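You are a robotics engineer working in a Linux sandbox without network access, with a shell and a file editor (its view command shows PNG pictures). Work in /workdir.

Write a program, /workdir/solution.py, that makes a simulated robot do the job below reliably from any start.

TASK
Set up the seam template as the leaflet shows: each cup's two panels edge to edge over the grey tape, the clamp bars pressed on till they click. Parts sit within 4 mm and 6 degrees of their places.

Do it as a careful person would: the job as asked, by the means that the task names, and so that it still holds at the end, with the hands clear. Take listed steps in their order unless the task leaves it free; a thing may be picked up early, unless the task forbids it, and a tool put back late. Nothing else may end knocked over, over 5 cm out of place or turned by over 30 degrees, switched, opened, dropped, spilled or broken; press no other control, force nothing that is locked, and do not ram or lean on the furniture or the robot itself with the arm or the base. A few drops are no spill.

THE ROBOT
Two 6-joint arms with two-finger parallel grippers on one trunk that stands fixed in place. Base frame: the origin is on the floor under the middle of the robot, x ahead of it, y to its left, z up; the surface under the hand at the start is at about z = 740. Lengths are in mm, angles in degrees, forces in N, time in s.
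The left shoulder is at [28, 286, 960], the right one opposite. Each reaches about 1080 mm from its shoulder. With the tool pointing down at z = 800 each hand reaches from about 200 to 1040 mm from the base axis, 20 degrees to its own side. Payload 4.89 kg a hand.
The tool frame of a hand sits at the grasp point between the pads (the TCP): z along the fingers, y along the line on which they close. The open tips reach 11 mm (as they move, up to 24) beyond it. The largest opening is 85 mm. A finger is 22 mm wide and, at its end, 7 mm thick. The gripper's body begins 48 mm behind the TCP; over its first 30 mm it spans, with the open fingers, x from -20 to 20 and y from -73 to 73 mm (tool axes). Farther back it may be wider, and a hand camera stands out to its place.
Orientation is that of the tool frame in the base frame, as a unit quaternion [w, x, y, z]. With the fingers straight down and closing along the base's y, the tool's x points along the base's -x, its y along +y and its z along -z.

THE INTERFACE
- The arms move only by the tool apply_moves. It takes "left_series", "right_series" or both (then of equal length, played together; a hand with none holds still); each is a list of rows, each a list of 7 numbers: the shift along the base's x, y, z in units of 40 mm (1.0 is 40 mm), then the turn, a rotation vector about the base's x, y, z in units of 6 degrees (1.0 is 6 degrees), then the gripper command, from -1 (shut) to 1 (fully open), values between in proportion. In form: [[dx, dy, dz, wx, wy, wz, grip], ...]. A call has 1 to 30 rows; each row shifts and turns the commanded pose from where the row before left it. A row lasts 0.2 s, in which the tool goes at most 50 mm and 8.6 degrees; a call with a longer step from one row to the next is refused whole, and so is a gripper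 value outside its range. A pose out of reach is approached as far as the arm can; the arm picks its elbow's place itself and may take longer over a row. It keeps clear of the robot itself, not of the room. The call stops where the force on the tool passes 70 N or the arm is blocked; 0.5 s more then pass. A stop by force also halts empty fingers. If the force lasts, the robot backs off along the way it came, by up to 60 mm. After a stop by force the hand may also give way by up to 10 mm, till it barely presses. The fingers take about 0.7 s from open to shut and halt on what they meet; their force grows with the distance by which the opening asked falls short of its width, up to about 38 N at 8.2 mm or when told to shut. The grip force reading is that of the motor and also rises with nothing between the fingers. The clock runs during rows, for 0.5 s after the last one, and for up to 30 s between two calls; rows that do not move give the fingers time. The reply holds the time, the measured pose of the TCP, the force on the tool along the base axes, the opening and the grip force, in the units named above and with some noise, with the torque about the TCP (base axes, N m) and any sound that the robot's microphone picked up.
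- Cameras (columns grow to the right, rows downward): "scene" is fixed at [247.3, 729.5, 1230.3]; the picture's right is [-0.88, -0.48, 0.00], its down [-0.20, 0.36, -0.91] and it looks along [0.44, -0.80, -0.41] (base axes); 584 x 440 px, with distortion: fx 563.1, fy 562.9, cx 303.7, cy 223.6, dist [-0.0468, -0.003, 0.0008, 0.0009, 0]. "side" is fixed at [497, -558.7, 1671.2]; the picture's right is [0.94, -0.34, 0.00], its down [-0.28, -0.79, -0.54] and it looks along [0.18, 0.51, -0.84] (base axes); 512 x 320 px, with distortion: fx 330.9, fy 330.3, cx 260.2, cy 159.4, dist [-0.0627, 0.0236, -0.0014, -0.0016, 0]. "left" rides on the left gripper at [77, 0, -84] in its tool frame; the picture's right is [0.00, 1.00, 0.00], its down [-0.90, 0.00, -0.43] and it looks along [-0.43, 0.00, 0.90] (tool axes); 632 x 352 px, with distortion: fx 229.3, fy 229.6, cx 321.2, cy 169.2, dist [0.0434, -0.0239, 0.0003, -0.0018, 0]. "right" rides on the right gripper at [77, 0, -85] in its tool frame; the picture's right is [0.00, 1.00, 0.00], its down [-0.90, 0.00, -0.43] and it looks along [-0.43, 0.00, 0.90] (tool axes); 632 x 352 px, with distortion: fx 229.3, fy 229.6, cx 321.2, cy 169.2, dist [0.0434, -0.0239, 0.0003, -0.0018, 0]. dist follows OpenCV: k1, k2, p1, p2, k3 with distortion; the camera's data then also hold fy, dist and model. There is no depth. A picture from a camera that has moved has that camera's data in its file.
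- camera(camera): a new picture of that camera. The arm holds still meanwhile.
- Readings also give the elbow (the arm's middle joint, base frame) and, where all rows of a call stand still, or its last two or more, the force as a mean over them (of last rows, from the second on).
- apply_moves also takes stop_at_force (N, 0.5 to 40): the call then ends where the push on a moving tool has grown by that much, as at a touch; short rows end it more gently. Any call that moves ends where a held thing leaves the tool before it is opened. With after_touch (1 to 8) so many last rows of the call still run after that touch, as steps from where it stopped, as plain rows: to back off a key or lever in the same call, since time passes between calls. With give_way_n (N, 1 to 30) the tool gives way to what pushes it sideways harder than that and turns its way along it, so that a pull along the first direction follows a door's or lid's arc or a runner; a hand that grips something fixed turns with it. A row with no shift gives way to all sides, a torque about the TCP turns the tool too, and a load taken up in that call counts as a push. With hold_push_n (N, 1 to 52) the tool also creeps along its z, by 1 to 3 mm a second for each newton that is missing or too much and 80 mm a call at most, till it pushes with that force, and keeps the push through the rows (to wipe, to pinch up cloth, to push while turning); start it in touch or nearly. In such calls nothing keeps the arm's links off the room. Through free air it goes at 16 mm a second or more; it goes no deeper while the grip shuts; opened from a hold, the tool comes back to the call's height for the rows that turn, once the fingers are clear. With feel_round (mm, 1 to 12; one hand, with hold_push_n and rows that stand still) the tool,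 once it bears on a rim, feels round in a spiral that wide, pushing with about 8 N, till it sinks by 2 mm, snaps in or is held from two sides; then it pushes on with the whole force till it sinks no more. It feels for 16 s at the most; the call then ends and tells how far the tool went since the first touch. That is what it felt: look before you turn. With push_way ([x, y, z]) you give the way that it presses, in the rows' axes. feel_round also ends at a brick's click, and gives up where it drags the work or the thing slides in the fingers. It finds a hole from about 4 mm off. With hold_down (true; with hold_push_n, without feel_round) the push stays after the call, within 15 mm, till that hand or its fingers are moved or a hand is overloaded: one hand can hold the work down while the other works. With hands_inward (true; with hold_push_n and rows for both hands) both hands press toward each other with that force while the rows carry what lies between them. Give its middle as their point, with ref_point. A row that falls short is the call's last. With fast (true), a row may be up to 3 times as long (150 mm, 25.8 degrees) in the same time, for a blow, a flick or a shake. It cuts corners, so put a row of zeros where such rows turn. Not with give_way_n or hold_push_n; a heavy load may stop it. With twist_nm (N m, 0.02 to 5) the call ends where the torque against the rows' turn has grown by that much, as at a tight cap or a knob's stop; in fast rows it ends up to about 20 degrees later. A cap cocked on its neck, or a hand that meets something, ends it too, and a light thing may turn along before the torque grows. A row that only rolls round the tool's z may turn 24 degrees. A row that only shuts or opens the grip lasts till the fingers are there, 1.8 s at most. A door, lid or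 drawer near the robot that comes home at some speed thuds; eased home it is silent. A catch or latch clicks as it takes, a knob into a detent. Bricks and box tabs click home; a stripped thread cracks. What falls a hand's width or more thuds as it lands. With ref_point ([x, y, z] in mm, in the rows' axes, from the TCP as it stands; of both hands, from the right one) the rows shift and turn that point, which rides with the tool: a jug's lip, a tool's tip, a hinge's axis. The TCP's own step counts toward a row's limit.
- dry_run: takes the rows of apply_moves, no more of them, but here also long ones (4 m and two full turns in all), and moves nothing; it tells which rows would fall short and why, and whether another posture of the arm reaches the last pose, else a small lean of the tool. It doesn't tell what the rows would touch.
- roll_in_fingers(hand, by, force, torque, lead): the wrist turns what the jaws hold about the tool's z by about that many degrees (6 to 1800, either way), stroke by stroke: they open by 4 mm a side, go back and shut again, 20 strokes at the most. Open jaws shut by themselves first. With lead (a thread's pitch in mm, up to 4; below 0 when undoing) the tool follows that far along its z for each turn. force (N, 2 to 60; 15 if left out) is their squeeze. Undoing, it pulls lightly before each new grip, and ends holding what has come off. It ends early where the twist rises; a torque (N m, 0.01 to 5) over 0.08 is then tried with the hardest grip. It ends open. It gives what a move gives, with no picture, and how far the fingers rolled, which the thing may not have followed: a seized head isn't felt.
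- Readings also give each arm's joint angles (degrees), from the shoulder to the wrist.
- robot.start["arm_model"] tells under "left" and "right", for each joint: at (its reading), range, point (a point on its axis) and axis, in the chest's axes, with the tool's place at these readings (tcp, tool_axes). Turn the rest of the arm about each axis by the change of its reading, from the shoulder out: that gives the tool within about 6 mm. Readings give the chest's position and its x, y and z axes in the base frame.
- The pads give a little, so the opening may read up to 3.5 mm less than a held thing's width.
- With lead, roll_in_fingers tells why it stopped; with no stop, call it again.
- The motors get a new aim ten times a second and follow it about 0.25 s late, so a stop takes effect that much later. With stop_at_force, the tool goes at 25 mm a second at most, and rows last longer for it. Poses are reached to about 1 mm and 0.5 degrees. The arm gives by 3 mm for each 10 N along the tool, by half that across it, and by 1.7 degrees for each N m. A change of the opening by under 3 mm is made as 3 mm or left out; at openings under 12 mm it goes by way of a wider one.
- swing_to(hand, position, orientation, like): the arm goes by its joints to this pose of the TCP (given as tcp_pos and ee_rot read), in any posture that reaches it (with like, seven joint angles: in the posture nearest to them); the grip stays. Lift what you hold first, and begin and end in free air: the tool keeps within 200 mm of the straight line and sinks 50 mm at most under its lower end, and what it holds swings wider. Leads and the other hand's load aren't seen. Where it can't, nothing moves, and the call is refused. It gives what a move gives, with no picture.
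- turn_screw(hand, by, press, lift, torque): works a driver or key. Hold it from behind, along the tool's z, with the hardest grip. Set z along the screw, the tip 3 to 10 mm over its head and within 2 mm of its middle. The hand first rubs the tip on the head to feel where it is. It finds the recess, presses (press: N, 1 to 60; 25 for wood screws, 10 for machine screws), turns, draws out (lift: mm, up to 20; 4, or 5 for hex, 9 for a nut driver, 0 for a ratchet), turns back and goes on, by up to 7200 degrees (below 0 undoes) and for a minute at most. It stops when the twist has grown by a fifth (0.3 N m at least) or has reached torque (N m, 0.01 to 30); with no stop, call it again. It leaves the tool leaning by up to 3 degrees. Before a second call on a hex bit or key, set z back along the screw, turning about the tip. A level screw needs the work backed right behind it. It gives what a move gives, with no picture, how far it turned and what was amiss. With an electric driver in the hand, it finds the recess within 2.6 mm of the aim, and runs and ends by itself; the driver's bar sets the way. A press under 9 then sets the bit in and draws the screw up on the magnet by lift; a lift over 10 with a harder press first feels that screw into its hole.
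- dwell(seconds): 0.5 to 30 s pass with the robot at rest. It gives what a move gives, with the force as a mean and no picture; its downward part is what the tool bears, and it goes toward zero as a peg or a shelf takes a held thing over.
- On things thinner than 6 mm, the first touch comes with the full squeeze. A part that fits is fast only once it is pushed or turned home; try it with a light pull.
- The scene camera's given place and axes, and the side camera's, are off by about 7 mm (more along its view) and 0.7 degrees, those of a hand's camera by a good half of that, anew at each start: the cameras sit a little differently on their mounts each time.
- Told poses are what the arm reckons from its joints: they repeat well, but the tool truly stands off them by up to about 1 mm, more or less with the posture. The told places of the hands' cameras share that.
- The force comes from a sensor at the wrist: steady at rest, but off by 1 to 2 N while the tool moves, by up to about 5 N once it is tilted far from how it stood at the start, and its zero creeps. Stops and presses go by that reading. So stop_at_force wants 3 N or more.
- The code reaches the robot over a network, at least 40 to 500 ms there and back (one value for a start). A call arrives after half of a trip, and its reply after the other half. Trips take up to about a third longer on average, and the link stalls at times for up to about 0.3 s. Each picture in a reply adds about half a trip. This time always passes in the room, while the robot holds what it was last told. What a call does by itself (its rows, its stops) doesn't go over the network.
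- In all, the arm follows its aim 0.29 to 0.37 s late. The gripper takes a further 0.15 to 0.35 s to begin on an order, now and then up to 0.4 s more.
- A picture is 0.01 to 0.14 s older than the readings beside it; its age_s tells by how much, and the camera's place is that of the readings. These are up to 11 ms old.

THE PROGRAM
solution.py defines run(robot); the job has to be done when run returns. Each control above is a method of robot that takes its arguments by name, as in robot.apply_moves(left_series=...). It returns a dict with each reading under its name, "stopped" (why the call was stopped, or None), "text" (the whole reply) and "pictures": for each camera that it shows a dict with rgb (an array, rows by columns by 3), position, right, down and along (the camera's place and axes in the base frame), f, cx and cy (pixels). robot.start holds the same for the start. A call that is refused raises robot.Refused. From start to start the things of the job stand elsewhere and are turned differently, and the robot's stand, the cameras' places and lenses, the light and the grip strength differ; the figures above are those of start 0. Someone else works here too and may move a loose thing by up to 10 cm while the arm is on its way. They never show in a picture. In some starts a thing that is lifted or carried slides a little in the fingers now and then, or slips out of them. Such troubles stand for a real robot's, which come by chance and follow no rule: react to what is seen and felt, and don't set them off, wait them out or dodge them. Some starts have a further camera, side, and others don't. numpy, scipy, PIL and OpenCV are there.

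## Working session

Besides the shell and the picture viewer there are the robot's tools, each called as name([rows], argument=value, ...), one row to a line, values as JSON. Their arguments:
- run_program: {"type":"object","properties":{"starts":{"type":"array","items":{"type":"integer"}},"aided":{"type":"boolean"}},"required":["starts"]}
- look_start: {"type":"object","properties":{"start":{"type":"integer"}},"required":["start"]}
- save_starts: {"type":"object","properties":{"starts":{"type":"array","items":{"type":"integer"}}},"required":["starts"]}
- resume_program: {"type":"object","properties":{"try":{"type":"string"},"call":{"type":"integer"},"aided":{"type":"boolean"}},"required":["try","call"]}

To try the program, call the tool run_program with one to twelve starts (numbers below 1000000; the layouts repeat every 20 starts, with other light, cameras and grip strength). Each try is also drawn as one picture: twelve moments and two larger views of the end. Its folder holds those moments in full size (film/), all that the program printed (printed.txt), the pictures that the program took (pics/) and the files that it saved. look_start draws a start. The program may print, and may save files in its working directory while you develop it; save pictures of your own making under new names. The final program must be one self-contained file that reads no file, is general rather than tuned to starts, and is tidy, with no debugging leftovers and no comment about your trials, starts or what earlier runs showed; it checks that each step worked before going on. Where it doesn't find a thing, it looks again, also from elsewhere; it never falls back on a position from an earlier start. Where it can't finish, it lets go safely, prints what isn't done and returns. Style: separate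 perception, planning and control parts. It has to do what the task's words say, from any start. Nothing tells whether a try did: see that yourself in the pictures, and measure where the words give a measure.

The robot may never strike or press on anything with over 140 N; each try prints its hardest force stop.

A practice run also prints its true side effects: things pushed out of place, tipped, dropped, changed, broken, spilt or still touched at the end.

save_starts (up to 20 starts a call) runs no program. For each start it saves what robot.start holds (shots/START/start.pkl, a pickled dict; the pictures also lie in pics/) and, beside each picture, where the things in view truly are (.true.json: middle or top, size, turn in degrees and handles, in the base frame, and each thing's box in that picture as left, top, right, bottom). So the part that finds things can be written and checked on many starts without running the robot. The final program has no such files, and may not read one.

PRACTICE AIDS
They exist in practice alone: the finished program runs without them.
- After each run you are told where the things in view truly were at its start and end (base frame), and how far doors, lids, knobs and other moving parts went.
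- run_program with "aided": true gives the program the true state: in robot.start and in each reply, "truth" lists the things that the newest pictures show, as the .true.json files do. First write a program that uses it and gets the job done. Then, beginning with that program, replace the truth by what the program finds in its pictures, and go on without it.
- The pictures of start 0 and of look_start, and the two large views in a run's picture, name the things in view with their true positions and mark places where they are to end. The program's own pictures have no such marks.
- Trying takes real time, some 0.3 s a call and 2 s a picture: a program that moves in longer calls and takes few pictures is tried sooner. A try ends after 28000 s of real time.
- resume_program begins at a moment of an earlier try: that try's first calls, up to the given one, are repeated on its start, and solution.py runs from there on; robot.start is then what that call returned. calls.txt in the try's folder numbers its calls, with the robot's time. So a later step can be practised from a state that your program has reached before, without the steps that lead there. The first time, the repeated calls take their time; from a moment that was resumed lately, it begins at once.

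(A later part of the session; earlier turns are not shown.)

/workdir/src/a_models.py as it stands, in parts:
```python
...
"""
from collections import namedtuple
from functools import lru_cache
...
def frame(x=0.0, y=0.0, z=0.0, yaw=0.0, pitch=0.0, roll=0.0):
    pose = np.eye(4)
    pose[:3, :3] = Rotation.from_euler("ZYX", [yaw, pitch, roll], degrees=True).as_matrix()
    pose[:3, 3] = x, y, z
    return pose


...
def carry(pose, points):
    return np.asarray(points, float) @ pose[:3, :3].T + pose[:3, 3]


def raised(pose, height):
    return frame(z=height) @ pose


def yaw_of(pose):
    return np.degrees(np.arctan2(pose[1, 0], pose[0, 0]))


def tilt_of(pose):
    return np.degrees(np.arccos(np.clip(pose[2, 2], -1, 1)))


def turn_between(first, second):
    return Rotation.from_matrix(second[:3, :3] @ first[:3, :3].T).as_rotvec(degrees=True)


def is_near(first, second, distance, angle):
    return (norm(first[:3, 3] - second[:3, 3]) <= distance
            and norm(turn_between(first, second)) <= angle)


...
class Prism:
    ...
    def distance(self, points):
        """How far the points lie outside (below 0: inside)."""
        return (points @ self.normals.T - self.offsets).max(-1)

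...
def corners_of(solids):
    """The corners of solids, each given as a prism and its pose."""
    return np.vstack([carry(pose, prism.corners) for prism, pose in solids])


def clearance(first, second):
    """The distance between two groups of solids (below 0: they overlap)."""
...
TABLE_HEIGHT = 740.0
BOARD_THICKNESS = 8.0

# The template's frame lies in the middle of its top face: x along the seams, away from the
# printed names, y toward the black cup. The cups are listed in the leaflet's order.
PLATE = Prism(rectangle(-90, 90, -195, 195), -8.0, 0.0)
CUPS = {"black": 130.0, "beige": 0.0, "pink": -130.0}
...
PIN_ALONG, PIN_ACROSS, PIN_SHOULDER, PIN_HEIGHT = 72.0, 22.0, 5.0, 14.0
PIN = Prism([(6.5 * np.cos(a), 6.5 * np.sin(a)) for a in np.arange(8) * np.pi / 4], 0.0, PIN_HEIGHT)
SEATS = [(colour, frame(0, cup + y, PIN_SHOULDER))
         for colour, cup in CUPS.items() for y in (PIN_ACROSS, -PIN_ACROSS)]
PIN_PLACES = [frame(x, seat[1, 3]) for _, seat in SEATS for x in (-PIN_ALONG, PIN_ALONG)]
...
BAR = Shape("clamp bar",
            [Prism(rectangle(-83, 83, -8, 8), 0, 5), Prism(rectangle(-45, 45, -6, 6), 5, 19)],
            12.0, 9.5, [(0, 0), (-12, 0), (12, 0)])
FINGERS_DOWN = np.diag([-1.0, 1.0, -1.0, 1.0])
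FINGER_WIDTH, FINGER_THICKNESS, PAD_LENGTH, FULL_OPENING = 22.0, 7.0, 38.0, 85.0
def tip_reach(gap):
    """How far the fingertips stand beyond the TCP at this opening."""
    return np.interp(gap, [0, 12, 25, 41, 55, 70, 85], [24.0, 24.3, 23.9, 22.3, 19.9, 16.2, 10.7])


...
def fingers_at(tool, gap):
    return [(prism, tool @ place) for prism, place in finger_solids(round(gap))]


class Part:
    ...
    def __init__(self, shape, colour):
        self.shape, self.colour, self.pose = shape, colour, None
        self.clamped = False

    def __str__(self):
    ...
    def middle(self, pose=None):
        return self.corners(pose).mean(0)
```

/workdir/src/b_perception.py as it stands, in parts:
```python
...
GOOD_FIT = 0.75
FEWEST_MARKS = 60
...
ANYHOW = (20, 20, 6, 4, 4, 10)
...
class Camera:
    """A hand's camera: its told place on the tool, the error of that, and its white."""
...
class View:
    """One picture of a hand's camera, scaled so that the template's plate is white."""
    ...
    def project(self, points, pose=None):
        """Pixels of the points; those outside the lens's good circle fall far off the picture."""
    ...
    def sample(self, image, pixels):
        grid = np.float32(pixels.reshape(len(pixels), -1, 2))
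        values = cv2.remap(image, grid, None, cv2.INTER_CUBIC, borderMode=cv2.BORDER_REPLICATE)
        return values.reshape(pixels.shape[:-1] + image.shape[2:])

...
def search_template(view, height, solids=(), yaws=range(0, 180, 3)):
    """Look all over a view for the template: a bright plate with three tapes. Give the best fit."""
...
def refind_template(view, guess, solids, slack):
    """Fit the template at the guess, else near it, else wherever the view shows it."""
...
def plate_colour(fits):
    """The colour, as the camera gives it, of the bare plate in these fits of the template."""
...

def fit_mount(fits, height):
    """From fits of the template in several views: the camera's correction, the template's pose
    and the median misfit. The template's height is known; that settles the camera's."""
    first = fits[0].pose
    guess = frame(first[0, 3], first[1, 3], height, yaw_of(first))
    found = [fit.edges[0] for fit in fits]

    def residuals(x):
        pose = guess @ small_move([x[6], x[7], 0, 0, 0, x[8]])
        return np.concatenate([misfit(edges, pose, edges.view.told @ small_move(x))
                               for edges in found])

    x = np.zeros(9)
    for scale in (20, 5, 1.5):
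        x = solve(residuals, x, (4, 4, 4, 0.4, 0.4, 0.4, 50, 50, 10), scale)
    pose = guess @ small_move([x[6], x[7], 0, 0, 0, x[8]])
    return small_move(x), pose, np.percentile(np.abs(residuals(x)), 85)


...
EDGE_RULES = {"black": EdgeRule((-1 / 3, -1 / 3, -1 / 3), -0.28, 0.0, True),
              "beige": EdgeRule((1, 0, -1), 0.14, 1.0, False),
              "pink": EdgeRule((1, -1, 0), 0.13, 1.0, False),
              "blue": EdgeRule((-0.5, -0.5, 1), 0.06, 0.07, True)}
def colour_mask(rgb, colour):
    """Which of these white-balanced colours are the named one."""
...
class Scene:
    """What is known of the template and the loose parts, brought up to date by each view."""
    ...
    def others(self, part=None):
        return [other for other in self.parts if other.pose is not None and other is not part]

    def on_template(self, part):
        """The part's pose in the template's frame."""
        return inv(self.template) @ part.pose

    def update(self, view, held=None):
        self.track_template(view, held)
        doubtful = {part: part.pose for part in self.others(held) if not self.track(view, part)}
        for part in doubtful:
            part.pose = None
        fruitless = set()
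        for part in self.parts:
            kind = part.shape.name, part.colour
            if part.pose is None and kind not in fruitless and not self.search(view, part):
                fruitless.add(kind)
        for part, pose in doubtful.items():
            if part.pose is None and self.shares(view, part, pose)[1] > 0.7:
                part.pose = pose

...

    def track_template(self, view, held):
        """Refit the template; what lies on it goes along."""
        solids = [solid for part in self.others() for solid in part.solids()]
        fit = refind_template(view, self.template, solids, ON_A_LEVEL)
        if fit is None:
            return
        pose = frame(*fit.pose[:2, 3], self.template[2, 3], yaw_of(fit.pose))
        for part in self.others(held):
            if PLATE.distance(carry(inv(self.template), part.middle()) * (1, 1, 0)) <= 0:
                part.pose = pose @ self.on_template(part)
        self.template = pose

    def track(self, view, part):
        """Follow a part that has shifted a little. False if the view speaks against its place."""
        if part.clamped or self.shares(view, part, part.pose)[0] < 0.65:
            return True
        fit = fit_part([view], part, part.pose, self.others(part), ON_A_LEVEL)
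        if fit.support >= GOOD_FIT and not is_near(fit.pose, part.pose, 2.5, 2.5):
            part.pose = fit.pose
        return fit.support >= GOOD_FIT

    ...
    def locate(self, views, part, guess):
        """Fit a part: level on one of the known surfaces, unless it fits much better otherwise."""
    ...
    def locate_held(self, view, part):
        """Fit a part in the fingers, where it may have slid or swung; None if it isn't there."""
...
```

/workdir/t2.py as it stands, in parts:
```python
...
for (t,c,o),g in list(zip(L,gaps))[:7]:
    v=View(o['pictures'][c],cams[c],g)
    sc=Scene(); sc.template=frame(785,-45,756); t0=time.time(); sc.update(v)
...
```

View /workdir/tmp/a.png

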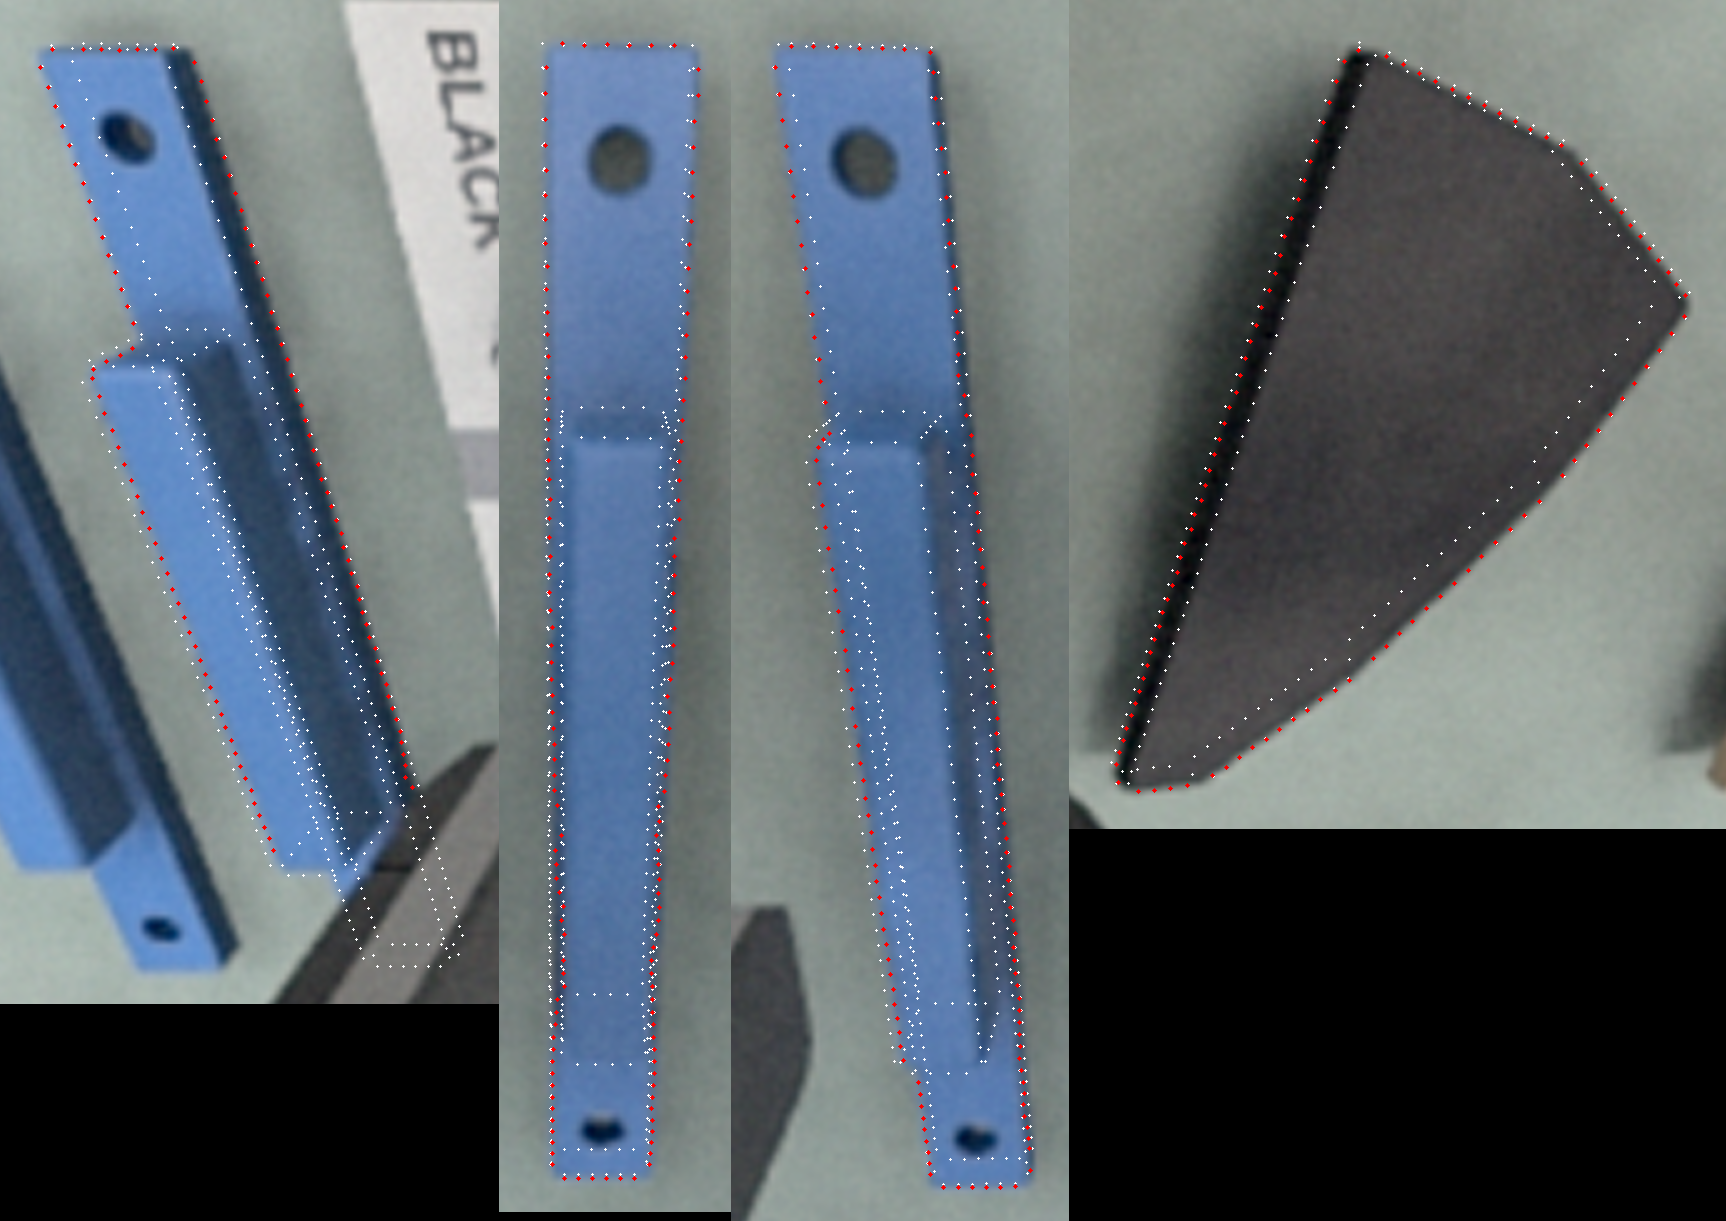

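```bash
cd /workdir; sed -i 's/Prism(rectangle(-45, 45, -6, 6), 5, 19)\]/Prism(rectangle(-44.5, 44.5, -5.4, 5.4), 5, 18.4)]/' src/a_models.py
cat > src/c_planning.py <<'E'
# ======================================================================================
# Planning
# ======================================================================================

# A grip is the tool's pose in the part's frame. Goals are poses in the template's frame.
Plan = namedtuple("Plan", "cost arm grip opening goal")

TOOL_LENGTH = 242.0
WRIST_REACH = (250.0, 905.0)
WRIST_TURN = 120.0
OPENING_MARGINS = (16.0, 10.0, 6.0)
RELEASE_MARGIN = 5.0
LEAST_ROOM = 0.5

# The wide panel is laid a little over the seam's line and the slim one a finger's width off.
# Pushed to its place, the slim one then takes the wide one along, which shuts the seam.
LEAD, STAND_OFF = 2.0, 14.0
PUSHER = frame(8, -40, 1.8, -4.8) @ frame(0, -FINGER_THICKNESS, tip_reach(0)) @ FINGERS_DOWN


def tool_over(place, height, yaw=0.0):
    """The tool pointing straight down at this height over a pose."""
    return frame(*place[:2, 3], place[2, 3] + height, yaw) @ FINGERS_DOWN


def reach_of(arm, tool):
    wrist = carry(tool, (0, 0, -TOOL_LENGTH))
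    return norm(wrist[:2] - arm.base[:2])


def can_reach(arm, tool):
    return (WRIST_REACH[0] <= reach_of(arm, tool) <= WRIST_REACH[1]
            and abs(yaw_of(tool @ FINGERS_DOWN)) <= WRIST_TURN)


def clear_height(scene):
    """The height from which on things may be moved about."""
    return max([scene.template[2, 3] + 19] + [part.corners()[:, 2].max() for part in scene.others()
                                              if not part.held]) + 7


def room_for(scene, solids, part):
    """How much room the solids have beside what stands higher than their lowest point, and the
    part that leaves them the least (None for the template). The given part doesn't count."""
    corners = corners_of(solids)
    low, high = corners.min(0), corners.max(0)
    things = [(other, solid) for other in scene.others(part) for solid in other.solids()]
    things += [(None, (PIN, scene.template @ place)) for place in PIN_PLACES]
    things += [(None, (PLATE, scene.template))]
    least, culprit = 20.0, None
    for owner, solid in things:
        box = corners_of([solid])
        if box[:, 2].max() > low[2] + 1.5 and (box.max(0) > low - 20).all() and (box.min(0) < high + 20).all():
            room = clearance(solids, [solid])
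            if room < least:
                least, culprit = room, owner
    return least, culprit


def grips_of(shape):
    height = shape.tip + tip_reach(shape.width)
    return [(frame(x, y, height, turn) @ FINGERS_DOWN, rank)
            for rank, (x, y) in enumerate(shape.grips) for turn in (0, 180)]


def room_to_pick(scene, part, tool):
    """The widest opening that leaves the fingers room, that room and who limits it."""
    for margin in OPENING_MARGINS:
        opening = part.shape.width + margin
        room, culprit = room_for(scene, fingers_at(tool, opening)[:4], part)
        if room >= margin / 4:
            break
    return opening, min(room, margin / 2), culprit


def room_to_place(scene, part, pose, grip):
    solids = fingers_at(pose @ grip, part.shape.width + RELEASE_MARGIN)[:4]
    if part.shape is not BAR:
        solids = solids + part.solids(pose)
    return room_for(scene, solids, part)


def plan_direct(scene, arms, part, start, goal):
    """The best way for one hand to take the part from the start to the goal, or None."""
    goals = [goal, goal @ frame(yaw=180)] if part.shape is BAR else [goal]
    plans = []
    for (grip, rank), goal in product(grips_of(part.shape), goals):
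        pick, place = start @ grip, scene.template @ goal @ grip
        able = [arm for arm in arms if can_reach(arm, pick) and can_reach(arm, place)]
        if not able:
            continue
        opening, room, _ = room_to_pick(scene, part, pick)
        if min(room, room_to_place(scene, part, scene.template @ goal, grip)[0]) < LEAST_ROOM:
            continue
        turn = abs(yaw_of(pick @ FINGERS_DOWN)) + abs(yaw_of(place @ FINGERS_DOWN))
        cost = 30 * rank - 40 * min(room, 5) + 0.3 * turn + 0.3 * norm(pick[:3, 3] - place[:3, 3])
        plans += [Plan(cost + reach_of(arm, pick) + reach_of(arm, place), arm, grip, opening, goal)
                  for arm in able]
    return min(plans, key=lambda plan: plan.cost, default=None)


def free_spots(scene, part, near):
    """Goals where the part can be set down for a while, those next to the given one first."""
    spots = [frame(x, y, -BOARD_THICKNESS, yaw)
             for x in range(-205, -110, 15) for y in range(-140, 141, 35) for yaw in (90, -90)]
    if part.shape is not BAR:
        spots += [frame(0, y, 0, yaw) for y in range(-130, 131, 13) for yaw in (0, 90, -90)]
    spots.sort(key=lambda spot: norm(spot[:2, 3] - near[:2, 3]) + abs(yaw_of(spot)))
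    for spot in spots:
        solids = part.solids(scene.template @ spot)
        on_board = carry(spot, part.corners(np.eye(4)))[:, 0].min() > -BOARD_REACH + 5
        if on_board and room_for(scene, solids, part)[0] > 14:
            yield spot


def plan_transfer(scene, arms, part, goal):
    """The next carry toward the goal: straight there, else to a spot from which that works."""
    plan = plan_direct(scene, arms, part, part.pose, goal)
    if plan is not None or obstruction(scene, part, goal) is not None:
        return plan
    for spot in free_spots(scene, part, goal):
        plan = plan_direct(scene, arms, part, part.pose, spot)
        if plan and plan_direct(scene, arms, part, scene.template @ spot, goal):
            return plan
    return None


def obstruction(scene, part, goal):
    """What keeps the part from being picked or placed: (where, which part), or None."""
    grips = [grip for grip, _ in grips_of(part.shape)]
    room, culprit = max((room_to_pick(scene, part, part.pose @ grip)[1:] for grip in grips),
                        key=lambda result: result[0])
    if room < LEAST_ROOM:
        return "pick", culprit
    room, culprit = max((room_to_place(scene, part, scene.template @ goal, grip) for grip in grips),
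                        key=lambda result: result[0])
    return ("place", culprit) if room < LEAST_ROOM else None


def offset_in_cup(scene, panel):
    """How a panel lies on its cup: along the seam, across it, turned; inf if not flat on it."""
    if panel.pose is not None:
        pose = frame(y=-CUPS[panel.colour]) @ scene.on_template(panel)
        if abs(pose[2, 3]) < 2.5 and tilt_of(pose) < 2.5:
            return np.array([pose[0, 3], pose[1, 3], yaw_of(pose)])
    return np.full(3, np.inf)


def lies_within(scene, panel, along, across, turn):
    x, y, yaw = offset_in_cup(scene, panel)
    return abs(x) <= along and across[0] <= y <= across[1] and abs(yaw) <= turn


def seam_gap(scene, colour):
    """The gap between a cup's two panels where it is widest."""
    wide, slim = scene.pairs[colour]
    return carry(inv(slim.pose) @ wide.pose, [(-58, 0, 0), (58, 0, 0)])[:, 1].max()


def is_laid(scene, colour):
    return (all(lies_within(scene, panel, 2.5, (-2.5, 2.5), 3.0) for panel in scene.pairs[colour])
            and seam_gap(scene, colour) <= 1.5)


def bar_on(scene, seat):
    """The bar that is clamped on this seat, or None."""
    return next((bar for bar in scene.bars
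                 if bar.clamped and norm(scene.on_template(bar)[:3, 3] - seat[:3, 3]) < 10), None)


def lookouts(scene, near=None):
    """Poses of the tool from which to look for things: round the given pose, then all over."""
    poses = []
    if near is not None:
        spot = frame(*near[:2, 3], scene.template[2, 3])
        poses += [tool_over(spot, 130), tool_over(frame(x=-70) @ spot, 170)]
    for y, x in product((0, 220, -220, 420, -420), (-170, -20, -300)):
        poses.append(tool_over(scene.template @ frame(x, y), 170))
    return poses


E
cat > src/d_control.py <<'E'
# ======================================================================================
# Control
# ======================================================================================

# Paces are in mm a row.
TRAVEL, CARRY, APPROACH, CREEP = 45.0, 25.0, 5.0, 1.0
TOUCH, BUMP = 3.5, 6.0
PRESSES = (22.0, 32.0, 40.0)
ARM_STIFFNESS = 1.9
PANEL_SQUEEZE = 5.0


class Mishap(Exception):
    """A step did not work out."""


def numbers_of(tool):
    upright = Rotation.from_matrix((tool @ FINGERS_DOWN)[:3, :3])
    return np.r_[tool[:3, 3], upright.as_euler("ZYX", degrees=True)]


class Arm:
    """One arm with its gripper and camera."""

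    def __init__(self, robot, side):
        self.robot, self.side = robot, side
        self.sign = 1 if side == "left" else -1
        start = robot.start
        self.base = np.add(start["chest position"], start["arm_model"][side]["point"][0])
        self.read(start)
        self.camera = Camera(start["pictures"][side], self.pose)
        self.opening = FULL_OPENING
        self.heard = ""
        self.part = self.hold = self.origin = self.held_gap = None

    def read(self, reply):
        w, x, y, z = reply[self.side + "_ee_rot"]
        self.pose = frame(*reply[self.side + "_tcp_pos"])
        self.pose[:3, :3] = Rotation.from_quat([x, y, z, w]).as_matrix()
        self.gap = reply[self.side + "_finger_gap"]
        self.push = reply[self.side + "_ft_force"][2]

    def view(self):
        return View(self.robot.camera(camera=self.side)["pictures"][self.side], self.camera, self.gap)

    def play(self, steps, guard=None):
        """Run steps (shift, rotation vector). With a guard, tell whether a touch ended them."""
        grip = 2 * self.opening / FULL_OPENING - 1
        rows = [[float(value) for value in (*step[:3] / 40, *step[3:] / 6, grip)] for step in steps]
        options = {"stop_at_force": guard} if guard else {}
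        for first in range(0, len(rows), 30):
            try:
                reply = self.robot.apply_moves(**{self.side + "_series": rows[first:first + 30]},
                                               **options)
            except self.robot.Refused as refusal:
                raise Mishap(f"a move of the {self.side} arm was refused: {refusal}")
            self.read(reply)
            self.heard += str(reply.get("heard", ""))
            if self.part is not None:
                self.part.pose = self.pose @ self.hold
                if self.gap < self.held_gap - 3:
                    raise Mishap(f"the {self.part} has left the fingers")
            if reply["stopped"]:
                if not guard or "force" not in reply["stopped"]:
                    raise Mishap(reply["stopped"])
                return True
        return False

    def move(self, target, pace, guard=None):
        """Go straight to the pose. With a guard, tell whether a touch ended the move."""
        start, end = numbers_of(self.pose), numbers_of(target)
        count = int(max(norm(end[:3] - start[:3]) / pace, norm(end[3:] - start[3:]) / 7)) + 1
        shares = np.linspace(0, 1, count + 1)
        if pace > APPROACH:
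            shares = np.r_[0, shares[1] / 3, shares[1:-1], 1 - shares[1] / 3, 1]
        poses = [frame(*(start + share * (end - start))) for share in shares]
        steps = [np.r_[b[:3, 3] - a[:3, 3], turn_between(a, b)] for a, b in zip(poses, poses[1:])]
        return self.play(steps + [np.zeros(6)], guard)

    def settle(self, target, tolerance=0.45):
        """Correct what the arm's friction has left of the way to the pose."""
        for _ in range(3):
            if norm(self.pose[:2, 3] - target[:2, 3]) <= tolerance:
                return
            self.move(target, APPROACH)

    def set_opening(self, opening):
        self.opening = opening
        self.play([np.zeros(6)] * 3)

    def lowest(self, tool):
        """The height of the lowest point of the fingers and what they hold, at this pose."""
        solids = fingers_at(tool, min(self.gap, self.opening))[:2]
        if self.part is not None:
            solids = solids + self.part.solids(tool @ self.hold)
        return corners_of(solids)[:, 2].min()

    def above(self, tool, height):
        return raised(tool, max(0.0, height - self.lowest(tool)))

    def travel(self, target, height, opening=None):
        """Go to the pose, or as near over it as keeps everything above this height."""
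        if self.lowest(self.pose) < height - 2:
            self.move(self.above(self.pose, height), 12.0)
        if opening is not None:
            self.opening = opening
        self.move(self.above(target, height), TRAVEL if self.part is None else CARRY)

    def lower(self, target, beyond):
        """Come down along the tool to the pose, and at most so far beyond it, till something is
        touched. Tell how far short of the pose the tool has ended."""
        close = target @ frame(z=-4)
        if not self.move(close, APPROACH, BUMP):
            self.settle(close)
            self.move(target @ frame(z=beyond), CREEP, TOUCH)
        return (inv(self.pose) @ target)[2, 3]

    def feel_height(self, tool, depth):
        """The height of what the shut fingers meet, going down from this pose."""
        self.opening = 0.0
        self.move(tool, TRAVEL)
        if not self.move(raised(tool, -depth), 1.5, TOUCH):
            raise Mishap("the fingers met nothing")
        height = self.pose[2, 3] - tip_reach(0)
        self.move(tool, 12.0)
        return height

    def grasp(self, part, grip):
        """Come down from over the part and close on it."""
        tool, width = part.pose @ grip, part.shape.width
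        short = self.lower(tool, 0.0)
        if short > (5.0 if part.shape is BAR else 1.5):
            raise Mishap(f"the fingers met something on the way to the {part}")
        self.set_opening(0.0 if part.shape is BAR else width - PANEL_SQUEEZE)
        if abs(self.gap - width) > 2.5:
            raise Mishap(f"the fingers did not close on the {part}")
        self.part, self.origin, self.held_gap, part.held = part, self.pose, self.gap, True
        self.hold = frame(z=short) @ inv(grip)

    def lift(self, height):
        if self.move(self.above(self.pose, height), APPROACH, BUMP):
            raise Mishap(f"the {self.part} is caught")

    def forget_part(self):
        if self.part is not None:
            self.part.held = False
        self.part = self.hold = None

    def release(self, margin=RELEASE_MARGIN):
        self.forget_part()
        self.set_opening(min(self.gap + margin, FULL_OPENING))

    def press(self):
        """Press the held bar down, harder each time, till it clicks. Tell whether it did."""
        self.heard = ""
        for force in PRESSES:
            depth = force / ARM_STIFFNESS + 6
            if not self.move(raised(self.pose, -depth), 1.5, force):
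                self.ease_off()
            if any(sound in self.heard for sound in ("snap", "click")):
                return True
        return False

    def ease_off(self):
        for _ in range(3):
            if self.push < TOUCH:
                return
            rise = self.push / ARM_STIFFNESS
            self.play([np.array([0, 0, rise / 4, 0, 0, 0])] * 4)

    def shove(self, start, end):
        """Bring the shut fingers down at the start, slide them to the end and back off."""
        if self.lower(start, 0.0) > 1.0:
            raise Mishap("the fingers met something on the way down to push")
        blocked = self.move(end, 1.5, BUMP)
        self.settle(end)
        self.move(start, APPROACH)
        if blocked:
            raise Mishap("the push was blocked")


E
cat > src/e_job.py <<'E'
# ======================================================================================
# The job
# ======================================================================================

PARKING = (520.0, 420.0, 960.0)
LOOK_HEIGHT = 45.0
TRIES = 8


class Job:
    def __init__(self, robot):
        self.robot = robot
        self.arms = [Arm(robot, "left"), Arm(robot, "right")]
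        self.scene = Scene()
        self.last_seen = {}

    # ---- Getting about and looking ----------------------------------------------------

    def park(self, arm):
        x, y, z = PARKING
        place = frame(x, arm.sign * y, z) @ FINGERS_DOWN
        if not is_near(arm.pose, place, 20, 5):
            arm.travel(place, min(arm.lowest(arm.pose) + 80, z - 60), FULL_OPENING)

    def go(self, arm, tool, opening=None):
        """Take this hand over the pose, with the other one out of its way."""
        for other in self.arms:
            if other is not arm:
                self.park(other)
        known = self.scene.template is not None
        arm.travel(tool, clear_height(self.scene) if known else TABLE_HEIGHT + 100, opening)

    def nearest_arm(self, tool):
        return min(self.arms, key=lambda arm: reach_of(arm, tool))

    def look(self, arm):
        """Take a picture and learn from it, first of what the hand holds."""
        view = arm.view()
        if arm.part is not None:
            arm.part.pose = view.tool @ arm.hold
            pose = self.scene.locate_held(view, arm.part)
            if pose is None:
                raise Mishap(f"the {arm.part} isn't seen in the fingers")
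            arm.part.pose, arm.hold = pose, inv(view.tool) @ pose
        self.last_seen.update({part: part.pose for part in self.scene.others()})
        self.scene.update(view)
        return view

    def find(self, part):
        """Look from one place after another till the part is found."""
        for tool in lookouts(self.scene, self.last_seen.get(part)):
            if part.pose is not None:
                return
            arm = self.nearest_arm(tool)
            if can_reach(arm, tool):
                self.go(arm, tool, FULL_OPENING)
                self.look(arm)
        if part.pose is None:
            raise Mishap(f"the {part} is nowhere to be seen")

    def measure(self, arm, part):
        """Measure the part under the hand; from two sides if it doesn't lie level."""
        view = self.look(arm)
        if part.pose is None:
            return False
        fit = self.scene.locate([view], part, part.pose)
        if tilt_of(fit.pose) > 0.2 or fit.support < GOOD_FIT:
            here = arm.pose
            arm.move(raised(here @ frame(y=-45 * arm.sign), 30), TRAVEL)
            fit = self.scene.locate([view, arm.view()], part, fit.pose)
            arm.move(here, TRAVEL)
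        if fit.support >= GOOD_FIT:
            part.pose = fit.pose
        return fit.support >= GOOD_FIT

    def inspect(self, colour, arm=None):
        """Look straight down on a cup and measure its panels."""
        tool = tool_over(self.scene.template @ frame(y=CUPS[colour]), 65, yaw_of(self.scene.template))
        arm = arm or self.nearest_arm(tool)
        self.go(arm, tool, FULL_OPENING)
        view = self.look(arm)
        for panel in self.scene.pairs[colour]:
            if panel.pose is not None and norm(panel.pose[:2, 3] - tool[:2, 3]) < 50:
                fit = self.scene.locate([view], panel, panel.pose)
                if fit.support >= GOOD_FIT:
                    panel.pose = fit.pose
        return view

    # ---- Getting ready ----------------------------------------------------------------

    def first_views(self):
        for arm in self.arms:
            yield View(self.robot.start["pictures"][arm.side], arm.camera, arm.gap)
        for x, y, arm in product((600, 750, 450), (60, 300), self.arms):
            self.go(arm, frame(x, arm.sign * y, TABLE_HEIGHT + 240) @ FINGERS_DOWN)
            yield arm.view()

    def find_template(self):
        for view in self.first_views():
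            fit = search_template(view, TABLE_HEIGHT + 2 * BOARD_THICKNESS)
            if fit.support >= GOOD_FIT and fit.count >= 3 * FEWEST_MARKS:
                self.scene.template = frame(*fit.pose[:3, 3], yaw_of(fit.pose))
                return
        raise Mishap("the template is nowhere to be seen")

    def calibrate(self, arm):
        """Find how the hand's camera really sits, from views of the template and a touch of it.
        The same views show where the parts on this side lie."""
        scene, side = self.scene, arm.sign
        views, fits = [], []
        for x, y, height, yaw in ((-170, 150, 190, 0), (-20, 250, 150, 0), (0, 100, 80, 70),
                                  (0, 100, 80, -70), (0, 100, 70, 0)):
            self.go(arm, tool_over(scene.template @ frame(x, side * y), height, yaw), FULL_OPENING)
            views.append(arm.view())
            fit = refind_template(views[-1], scene.template, [], ANYHOW)
            if fit is not None:
                fits.append(fit)
        if len(fits) < 3:
            raise Mishap(f"the {arm.side} camera doesn't make out the template")
        arm.camera.white = plate_colour(fits)
        bare = max((frame(y=side * y) for y in (100, 65, 35)),
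                   key=lambda spot: is_bare(fits[-1], spot))
        height = arm.feel_height(tool_over(fits[-1].pose @ bare, tip_reach(0) + 14), 30)
        correction, scene.template, error = fit_mount(fits, height)
        if error > 1.0:
            raise Mishap(f"the {arm.side} camera's views of the template disagree")
        arm.camera.correction = correction
        for view in views:
            scene.update(View(view.picture, arm.camera, view.gap))

    # ---- Moving parts -----------------------------------------------------------------

    def approach(self, part, goal):
        """Hover over the part till a close look bears out the plan for it."""
        for _ in range(4):
            self.find(part)
            expected = part.pose
            plan = plan_transfer(self.scene, self.arms, part, goal)
            if plan is None:
                raise Mishap(f"there is no way to take the {part} to its place")
            self.go(plan.arm, part.pose @ plan.grip @ frame(z=-LOOK_HEIGHT), plan.opening)
            if self.measure(plan.arm, part) and is_near(part.pose, expected, 10, 8):
                final = plan_transfer(self.scene, self.arms, part, goal)
                if final and final.arm is plan.arm and is_near(final.grip, plan.grip, 30, 1):
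                    plan.arm.opening = final.opening
                    plan.arm.move(part.pose @ final.grip @ frame(z=-LOOK_HEIGHT + 10), CARRY)
                    return final
        raise Mishap(f"the {part} can't be made out")

    def fetch(self, part, goal):
        """Pick the part up and carry it on toward the goal. Give the plan that was followed."""
        plan = self.approach(part, goal)
        plan.arm.grasp(part, plan.grip)
        plan.arm.lift(clear_height(self.scene))
        self.line_up(plan)
        return plan

    def target(self, plan):
        """The tool's pose that puts the held part at the plan's goal."""
        return self.scene.template @ plan.goal @ inv(plan.arm.hold)

    def line_up(self, plan):
        """Hover over the goal till a look shows the held part right over it."""
        arm = plan.arm
        for _ in range(3):
            expected = self.target(plan)
            self.go(arm, expected)
            self.look(arm)
            if is_near(self.target(plan), expected, 5, 3):
                break
        else:
            raise Mishap(f"the {arm.part} doesn't stay over its place")
        pose = self.scene.template @ plan.goal
        if room_to_place(self.scene, arm.part, pose, inv(arm.hold))[0] < LEAST_ROOM - 1:
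            raise Mishap(f"something is in the way of the {arm.part}")
        self.go(arm, self.target(plan))

    def set_down(self, plan):
        arm, part = plan.arm, plan.arm.part
        if arm.lower(self.target(plan), 3.0) > 3.0:
            raise Mishap(f"the {part} met something over its place")
        arm.release()
        part.pose = self.scene.template @ plan.goal

    def recover(self):
        """After a mishap: put back what is still held, get clear and look at what has happened."""
        for arm in self.arms:
            part = arm.part
            if part is not None and arm.gap > arm.held_gap - 3:
                try:
                    arm.ease_off()
                    self.go(arm, arm.origin)
                    arm.lower(arm.origin, 10.0)
                    arm.release()
                except Mishap:
                    pass
            if arm.part is not None:
                self.last_seen[part], part.pose = part.pose, None
                arm.forget_part()
            if arm.lowest(arm.pose) < clear_height(self.scene) + 60:
                arm.ease_off()
                arm.release()
                place = frame(*arm.pose[:2, 3], self.scene.template[2, 3])
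                self.go(arm, tool_over(place, 110, yaw_of(arm.pose @ FINGERS_DOWN)), FULL_OPENING)
                self.look(arm)

    # ---- The steps of the leaflet -----------------------------------------------------

    def push_seam_shut(self, colour, extra):
        scene = self.scene
        wide, slim = scene.pairs[colour]
        across = max(0.0, offset_in_cup(scene, wide)[1] + 0.5) + extra
        start = slim.pose @ frame(y=-5) @ PUSHER
        end = scene.template @ frame(y=CUPS[colour] + across) @ PUSHER
        arm = next(arm for arm in sorted(self.arms, key=lambda arm: -arm.lowest(arm.pose))[::-1]
                   if can_reach(arm, start) and can_reach(arm, end))
        self.go(arm, start, 0.0)
        arm.shove(start, end)
        slim.pose = scene.template @ frame(y=CUPS[colour] + across)
        wide.pose = scene.template @ frame(y=CUPS[colour] + across)
        return arm

    def lay_pair(self, colour, pushes):
        """Take the next step toward this cup's pair lying edge to edge."""
        scene, cup = self.scene, frame(y=CUPS[colour])
        wide, slim = scene.pairs[colour]
        if not lies_within(scene, wide, 2.0, (-LEAD - 1.5, 2.0), 2.5):
            plan = self.fetch(wide, cup @ frame(y=-LEAD))
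        elif not lies_within(scene, slim, 2.0, (-STAND_OFF - 8, 2.0), 7.0):
            plan = self.fetch(slim, cup @ frame(y=-STAND_OFF))
        else:
            self.inspect(colour, self.push_seam_shut(colour, 0.6 * pushes[colour]))
            pushes[colour] += 1
            return
        self.set_down(plan)
        if norm(plan.goal[:2, 3] - cup[:2, 3]) <= STAND_OFF:
            self.inspect(colour, plan.arm)

    def choose_bar(self, seat):
        loose = [bar for bar in self.scene.bars if not bar.clamped]
        if all(bar.pose is None for bar in loose):
            self.find(loose[0])
        plans = {bar: plan_direct(self.scene, self.arms, bar, bar.pose, seat)
                 for bar in loose if bar.pose is not None}
        return min(plans, key=lambda bar: plans[bar].cost if plans[bar] else np.inf)

    def clamp(self, colour, seat):
        """Take a bar to the seat's two pins and press it on."""
        bar = self.choose_bar(seat)
        plan = self.fetch(bar, seat)
        arm = plan.arm
        if norm(plan.goal[:3, 3] - seat[:3, 3]) > 1:
            return self.set_down(plan)
        for _ in range(3):
            arm.move(raised(self.target(plan), PIN_HEIGHT - PIN_SHOULDER + 3), APPROACH, BUMP)
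            self.look(arm)
            if not is_laid(self.scene, colour):
                raise Mishap(f"the {colour} panels have moved")
            target = self.target(plan)
            arm.move(raised(target, PIN_HEIGHT - PIN_SHOULDER + 2), CREEP)
            arm.settle(raised(target, PIN_HEIGHT - PIN_SHOULDER + 2), 0.3)
            arm.move(raised(arm.pose, target[2, 3] - arm.pose[2, 3] - 4), CREEP, BUMP)
            if arm.pose[2, 3] - target[2, 3] < 3.5:
                break
        else:
            raise Mishap("the bar's holes don't find the pins")
        if not arm.press() and not arm.move(raised(arm.pose, 8), 0.7, 3.0):
            raise Mishap("the bar doesn't click")
        arm.release(10.0)
        bar.pose, bar.clamped = self.scene.template @ plan.goal, True

    def work(self):
        """Always take the leaflet's first step that isn't done and still has tries left."""
        scene, tries, pushes = self.scene, Counter(), Counter()
        while True:
            steps = [(colour, self.lay_pair, (colour, pushes))
                     for colour in CUPS if not is_laid(scene, colour)]
            steps += [(number, self.clamp, (colour, seat)) for number, (colour, seat) in enumerate(SEATS)
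                      if is_laid(scene, colour) and bar_on(scene, seat) is None]
            steps = [step for step in steps if tries[step[0]] < TRIES]
            if not steps:
                return
            name, action, arguments = steps[0]
            tries[name] += 1
            try:
                action(*arguments)
            except Mishap as mishap:
                print(f"Trying again: {mishap}.")
                self.recover()

    def final_check(self):
        for colour in CUPS:
            self.inspect(colour)

    def unfinished(self):
        scene = self.scene
        if scene.template is None:
            return ["everything"]
        return ([f"laying the {colour} panels" for colour in CUPS if not is_laid(scene, colour)]
                + [f"a bar on the {colour} cup" for colour, seat in SEATS if not bar_on(scene, seat)])


def run(robot):
    job = Job(robot)
    try:
        job.find_template()
        for arm in job.arms:
            job.calibrate(arm)
        job.work()
        job.final_check()
        for arm in job.arms:
            job.park(arm)
    except Mishap as mishap:
        print(f"Giving up: {mishap}.")
    left = job.unfinished()
    print("Not done: " + ", ".join(left) + "." if left else "The template is set up.")
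E
python - <<'E'
a=open('src/a_models.py').read()
a=a.replace("from collections import namedtuple","from collections import Counter, namedtuple")
a=a.replace("BOARD_THICKNESS = 8.0\n","BOARD_THICKNESS = 8.0\nBOARD_REACH = 225.0\n")
a=a.replace("        self.clamped = False\n","        self.held = self.clamped = False\n")
open('src/a_models.py','w').write(a)
b=open('src/b_perception.py').read()
b=b.replace('''    def update(self, view, held=None):
        self.track_template(view, held)
        doubtful = {part: part.pose for part in self.others(held) if not self.track(view, part)}''','''    def update(self, view):
        self.track_template(view)
        doubtful = {part: part.pose for part in self.others() if not self.track(view, part)}''')
b=b.replace("def track_template(self, view, held):","def track_template(self, view):")
b=b.replace('''        for part in self.others(held):
            if PLATE.distance(carry(inv(self.template), part.middle()) * (1, 1, 0)) <= 0:
''','''        for part in self.others():
            over_it = PLATE.distance(carry(inv(self.template), part.middle()) * (1, 1, 0)) <= 0
            if over_it and not part.held:
''')
b=b.replace("if part.clamped or self.shares","if part.held or part.clamped or self.shares")
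b=b.replace('''def fit_mount(''','''def is_bare(fit, spot):
    """Whether the view of this fit shows nothing but the template round a spot on it."""
    view = fit.edges[0].view
    places = carry(fit.pose @ spot, [(x, y, 0) for x in range(-16, 17, 2) for y in range(-12, 13, 2)])
    colours = view.sample(view.picture["rgb"], view.project(places)) / view.camera.white
    return all(colour_mask(colours, colour).mean() < 0.15 for colour in EDGE_RULES)


def fit_mount(''')
open('src/b_perception.py','w').write(b)
E
cat > src/z_debug.py <<'E'


# ---- debug ----
import pickle as _pk, time as _time, copy as _copy, traceback as _tb
_L=[]; _state={'n':0,'truth':None,'t':0,'job':None}
def _f(P): return 'None' if P is None else '[%.1f %.1f %.1f | %.1f t%.1f]'%(*P[:3,3],yaw_of(P),tilt_of(P))
class _R:
    def __init__(s,r): s.r=r; s.start=r.start; s.Refused=r.Refused
    def apply_moves(s,**k):
        o=s.r.apply_moves(**k); _state['n']+=1; _state['t']=o['t']; h='left' if 'left_series' in k else 'right'
        if o.get('truth'): _state['truth']=o['truth']
        print('  #%d %.0fs %s n%d g%s'%(_state['n'],o['t'],h[0],len(k[h+'_series']),k.get('stop_at_force','-')),o[h+'_tcp_pos'],'F',o[h+'_ft_force'],'gap',o[h+'_finger_gap'],o.get('heard',''),(o['stopped'] or '')[:110])
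        return o
    def camera(s,**k):
        o=s.r.camera(**k); _state['n']+=1
        if o.get('truth'): _state['truth']=o['truth']
        return o
def _err(p,pose=None):
    pose=p.pose if pose is None else pose
    if not _state['truth'] or pose is None: return ''
    o=p.shape.prisms[0].outline; c=carry(pose,[*((o.min(0)+o.max(0))/2),9.5 if p.shape is BAR else 2.5])
    T=[t for t in _state['truth'] if t['name'].split()[0]==p.shape.name.split()[0]]
    if not T: return ''
    t=min(T,key=lambda t:norm(c-t['centre']))
    return 'err %s yaw %.1f tilt %s'%(np.round(c-t['centre'],1),(yaw_of(pose)-t['yaw']-90+90)%180-90,t['tilt'])
_view=Arm.view
def _v(self):
    v=_view(self); v.n=_state['n']; j=_state['job']
    _L.append(dict(n=v.n,side=self.side,gap=v.gap,cam=_copy.deepcopy(vars(self.camera)),template=j.scene.template,truth=_state['truth'],hold=self.hold,
        parts=[(p.pose,p.held,p.clamped) for p in j.scene.parts]))
    print('  #%d picture %s'%(v.n,self.side)); return v
Arm.view=_v
_upd=Scene.update
def _u(self,view):
    t0=_time.process_time(); old=[None if p.pose is None else p.pose.copy() for p in self.parts]; _upd(self,view)
    print('    update %.1fs template'%(_time.process_time()-t0),_f(self.template))
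    for i,(p,o) in enumerate(zip(self.parts,old)):
        if (o is None)!=(p.pose is None) or (o is not None and not is_near(o,p.pose,2,2)): print('      *',i,p,_f(o),'->',_f(p.pose),_err(p))
Scene.update=_u
_loc=Scene.locate
def _l(self,views,part,guess):
    f=_loc(self,views,part,guess)
    if part.pose is not None: print('    locate',part,len(views),_f(f.pose),'on T',_f(inv(self.template)@f.pose),'sup %.2f/%d'%(f.support,f.count),_err(part,f.pose))
    return f
Scene.locate=_l
_lh=Scene.locate_held
def _h(self,view,part):
    P=_lh(self,view,part)
    print('    held',part,None if P is None else ('change %s %s'%(np.round((inv(part.pose)@P)[:3,3],1),np.round(turn_between(part.pose,P),1)),_err(part,P)))
    return P
Scene.locate_held=_h
_fm=fit_mount
def fit_mount(fits,h):
    r=_fm(fits,h); print('    mount',np.round(r[0][:3,3],1),np.round(turn_between(np.eye(4),r[0]),2),_f(r[1]),'err %.2f'%r[2],[(round(f.support,2),int(f.count)) for f in fits],np.round(fits[0].edges[0].view.camera.white)); return r
def _wrap(name):
    g=getattr(Job,name)
    def w(self,*a):
        print('>',name,*[_f(x) if isinstance(x,np.ndarray) else getattr(x,'side',str(x)[:30]) for x in a if not isinstance(x,Plan)]); return g(self,*a)
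    setattr(Job,name,w)
for _n in('fetch','set_down','recover','clamp','push_seam_shut','inspect','calibrate'): _wrap(_n)
_init=Job.__init__
def _i(self,r): _init(self,r); _state['job']=self
Job.__init__=_i
_run=run
def run(robot):
    import sys,io
    buf=io.StringIO(); out=sys.stdout; sys.stdout=buf; t0=_time.time()
    try: _run(_R(robot))
    except Exception: _tb.print_exc(file=buf)
    finally:
        sc=_state['job'].scene
        if sc.template is not None:
            print('FINAL',[(c,np.round(offset_in_cup(sc,w),1).tolist(),np.round(offset_in_cup(sc,s),1).tolist()) for c,(w,s) in sc.pairs.items()])
        sys.stdout=out; open('trace.txt','w').write(buf.getvalue()); _pk.dump(_L,open('log.pkl','wb'))
        for line in buf.getvalue().splitlines():
            if not line.startswith((' ','>')) or 'File' in line: print(line)
        print('calls',_state['n'],'pictures',len(_L),'robot s',_state['t'],'real s',round(_time.time()-t0),'cpu',round(_time.process_time()))
E
cat > build.sh <<'E'
#!/bin/bash
cd /workdir
cat src/a_models.py src/b_perception.py src/c_planning.py src/d_control.py src/e_job.py > core.py
if [ "$1" = final ]; then cp core.py solution.py; else cat core.py src/z_debug.py > solution.py; fi
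python -c "import solution" && wc -l core.py
E
chmod +x build.sh; ./build.sh; python -m pyflakes core.py 2>&1 | head; python t2.py | head -0
```

```text
1411 core.py
python3.13: No module named pyflakes
Exception ignored on flushing sys.stdout:
BrokenPipeError: [Errno 32] Broken pipe
```

run_program(starts=[0], aided=true)

```text
start 0: the program ran to its end; ended at 644 s after 319 calls; force stops 0; side effects: none; picture: runs/009_start0/film.png
truly, at the start (base frame, mm): wide cup panel middle [795.0, 225.0, 758.0], turned -90.0 degrees; slim cup panel middle [795.0, -415.0, 758.0], turned -90.0 degrees; wide cup panel middle [795.0, 325.0, 758.0], turned -90.0 degrees; slim cup panel middle [640.0, -365.0, 758.0], turned -90.0 degrees; wide cup panel middle [640.0, 275.0, 758.0], turned -90.0 degrees; slim cup panel middle [795.0, -315.0, 758.0], turned -90.0 degrees; clamp bar middle [662.0, 60.0, 757.0], turned 0.0 degrees; clamp bar middle [662.0, -150.0, 757.0], turned 0.0 degrees; clamp bar middle [620.0, 60.0, 757.0], turned 0.0 degrees; clamp bar middle [610.0, -286.0, 757.0], turned -108.0 degrees; clamp bar middle [541.0, 102.0, 749.0], turned 176.0 degrees; clamp bar middle [578.0, -150.0, 757.0], turned 0.0 degrees; seam template board middle [720.0, -45.0, 748.0], turned -90.0 degrees; seam template middle [785.0, -45.0, 759.0], turned -90.0 degrees
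truly, at the end (base frame, mm): wide cup panel middle [784.0, 111.0, 758.0], turned -90.0 degrees; slim cup panel middle [795.0, -415.0, 758.0], turned -90.0 degrees; wide cup panel middle [789.0, -16.0, 758.0], turned -90.0 degrees; slim cup panel middle [787.0, -63.0, 758.0], turned -90.0 degrees; wide cup panel middle [787.0, -147.0, 758.0], turned -90.0 degrees; slim cup panel middle [787.0, -194.0, 758.0], turned -90.0 degrees; clamp bar middle [662.0, 60.0, 757.0], turned 0.0 degrees; clamp bar middle [662.0, -150.0, 757.0], turned 0.0 degrees; clamp bar middle [620.0, 60.0, 757.0], turned 0.0 degrees; clamp bar middle [785.0, -153.0, 771.0], turned -90.0 degrees; clamp bar middle [541.0, 102.0, 749.0], turned 176.0 degrees; clamp bar middle [785.0, -197.0, 771.0], turned -90.0 degrees
Trying again: there is no way to take the black wide panel to its place.
Trying again: there is no way to take the black wide panel to its place.
Trying again: there is no way to take the black wide panel to its place.
Trying again: there is no way to take the black wide panel to its place.
Trying again: there is no way to take the black wide panel to its place.
Trying again: there is no way to take the black wide panel to its place.
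Trying again: there is no way to take the black wide panel to its place.
Trying again: something is in the way of the beige wide panel.
Trying again: there is no way to take the beige wide panel to its place.
Trying again: there is no way to take the beige wide panel to its place.
Trying again: there is no way to take the beige wide panel to its place.
Trying again: there is no way to take the pink slim panel to its place.
Trying again: there is no way to take the pink slim panel to its place.
Trying again: the pink wide panel can't be made out.
Not done: laying the black panels, laying the beige panels, a bar on the black cup, a bar on the black cup, a bar on the beige cup, a bar on the beige cup.
FINAL [('black', [-1.9, 1.2, -1.3], [10.5, -480.8, 0.1]), ('beige', [4.0, 1.5, 0.3], [1.6, 1.8, 0.3]), ('pink', [1.7, 0.2, -0.1], [1.5, 0.7, -0.2])]
calls 319 pictures 69 robot s 643.4 real s 823 cpu 61
```

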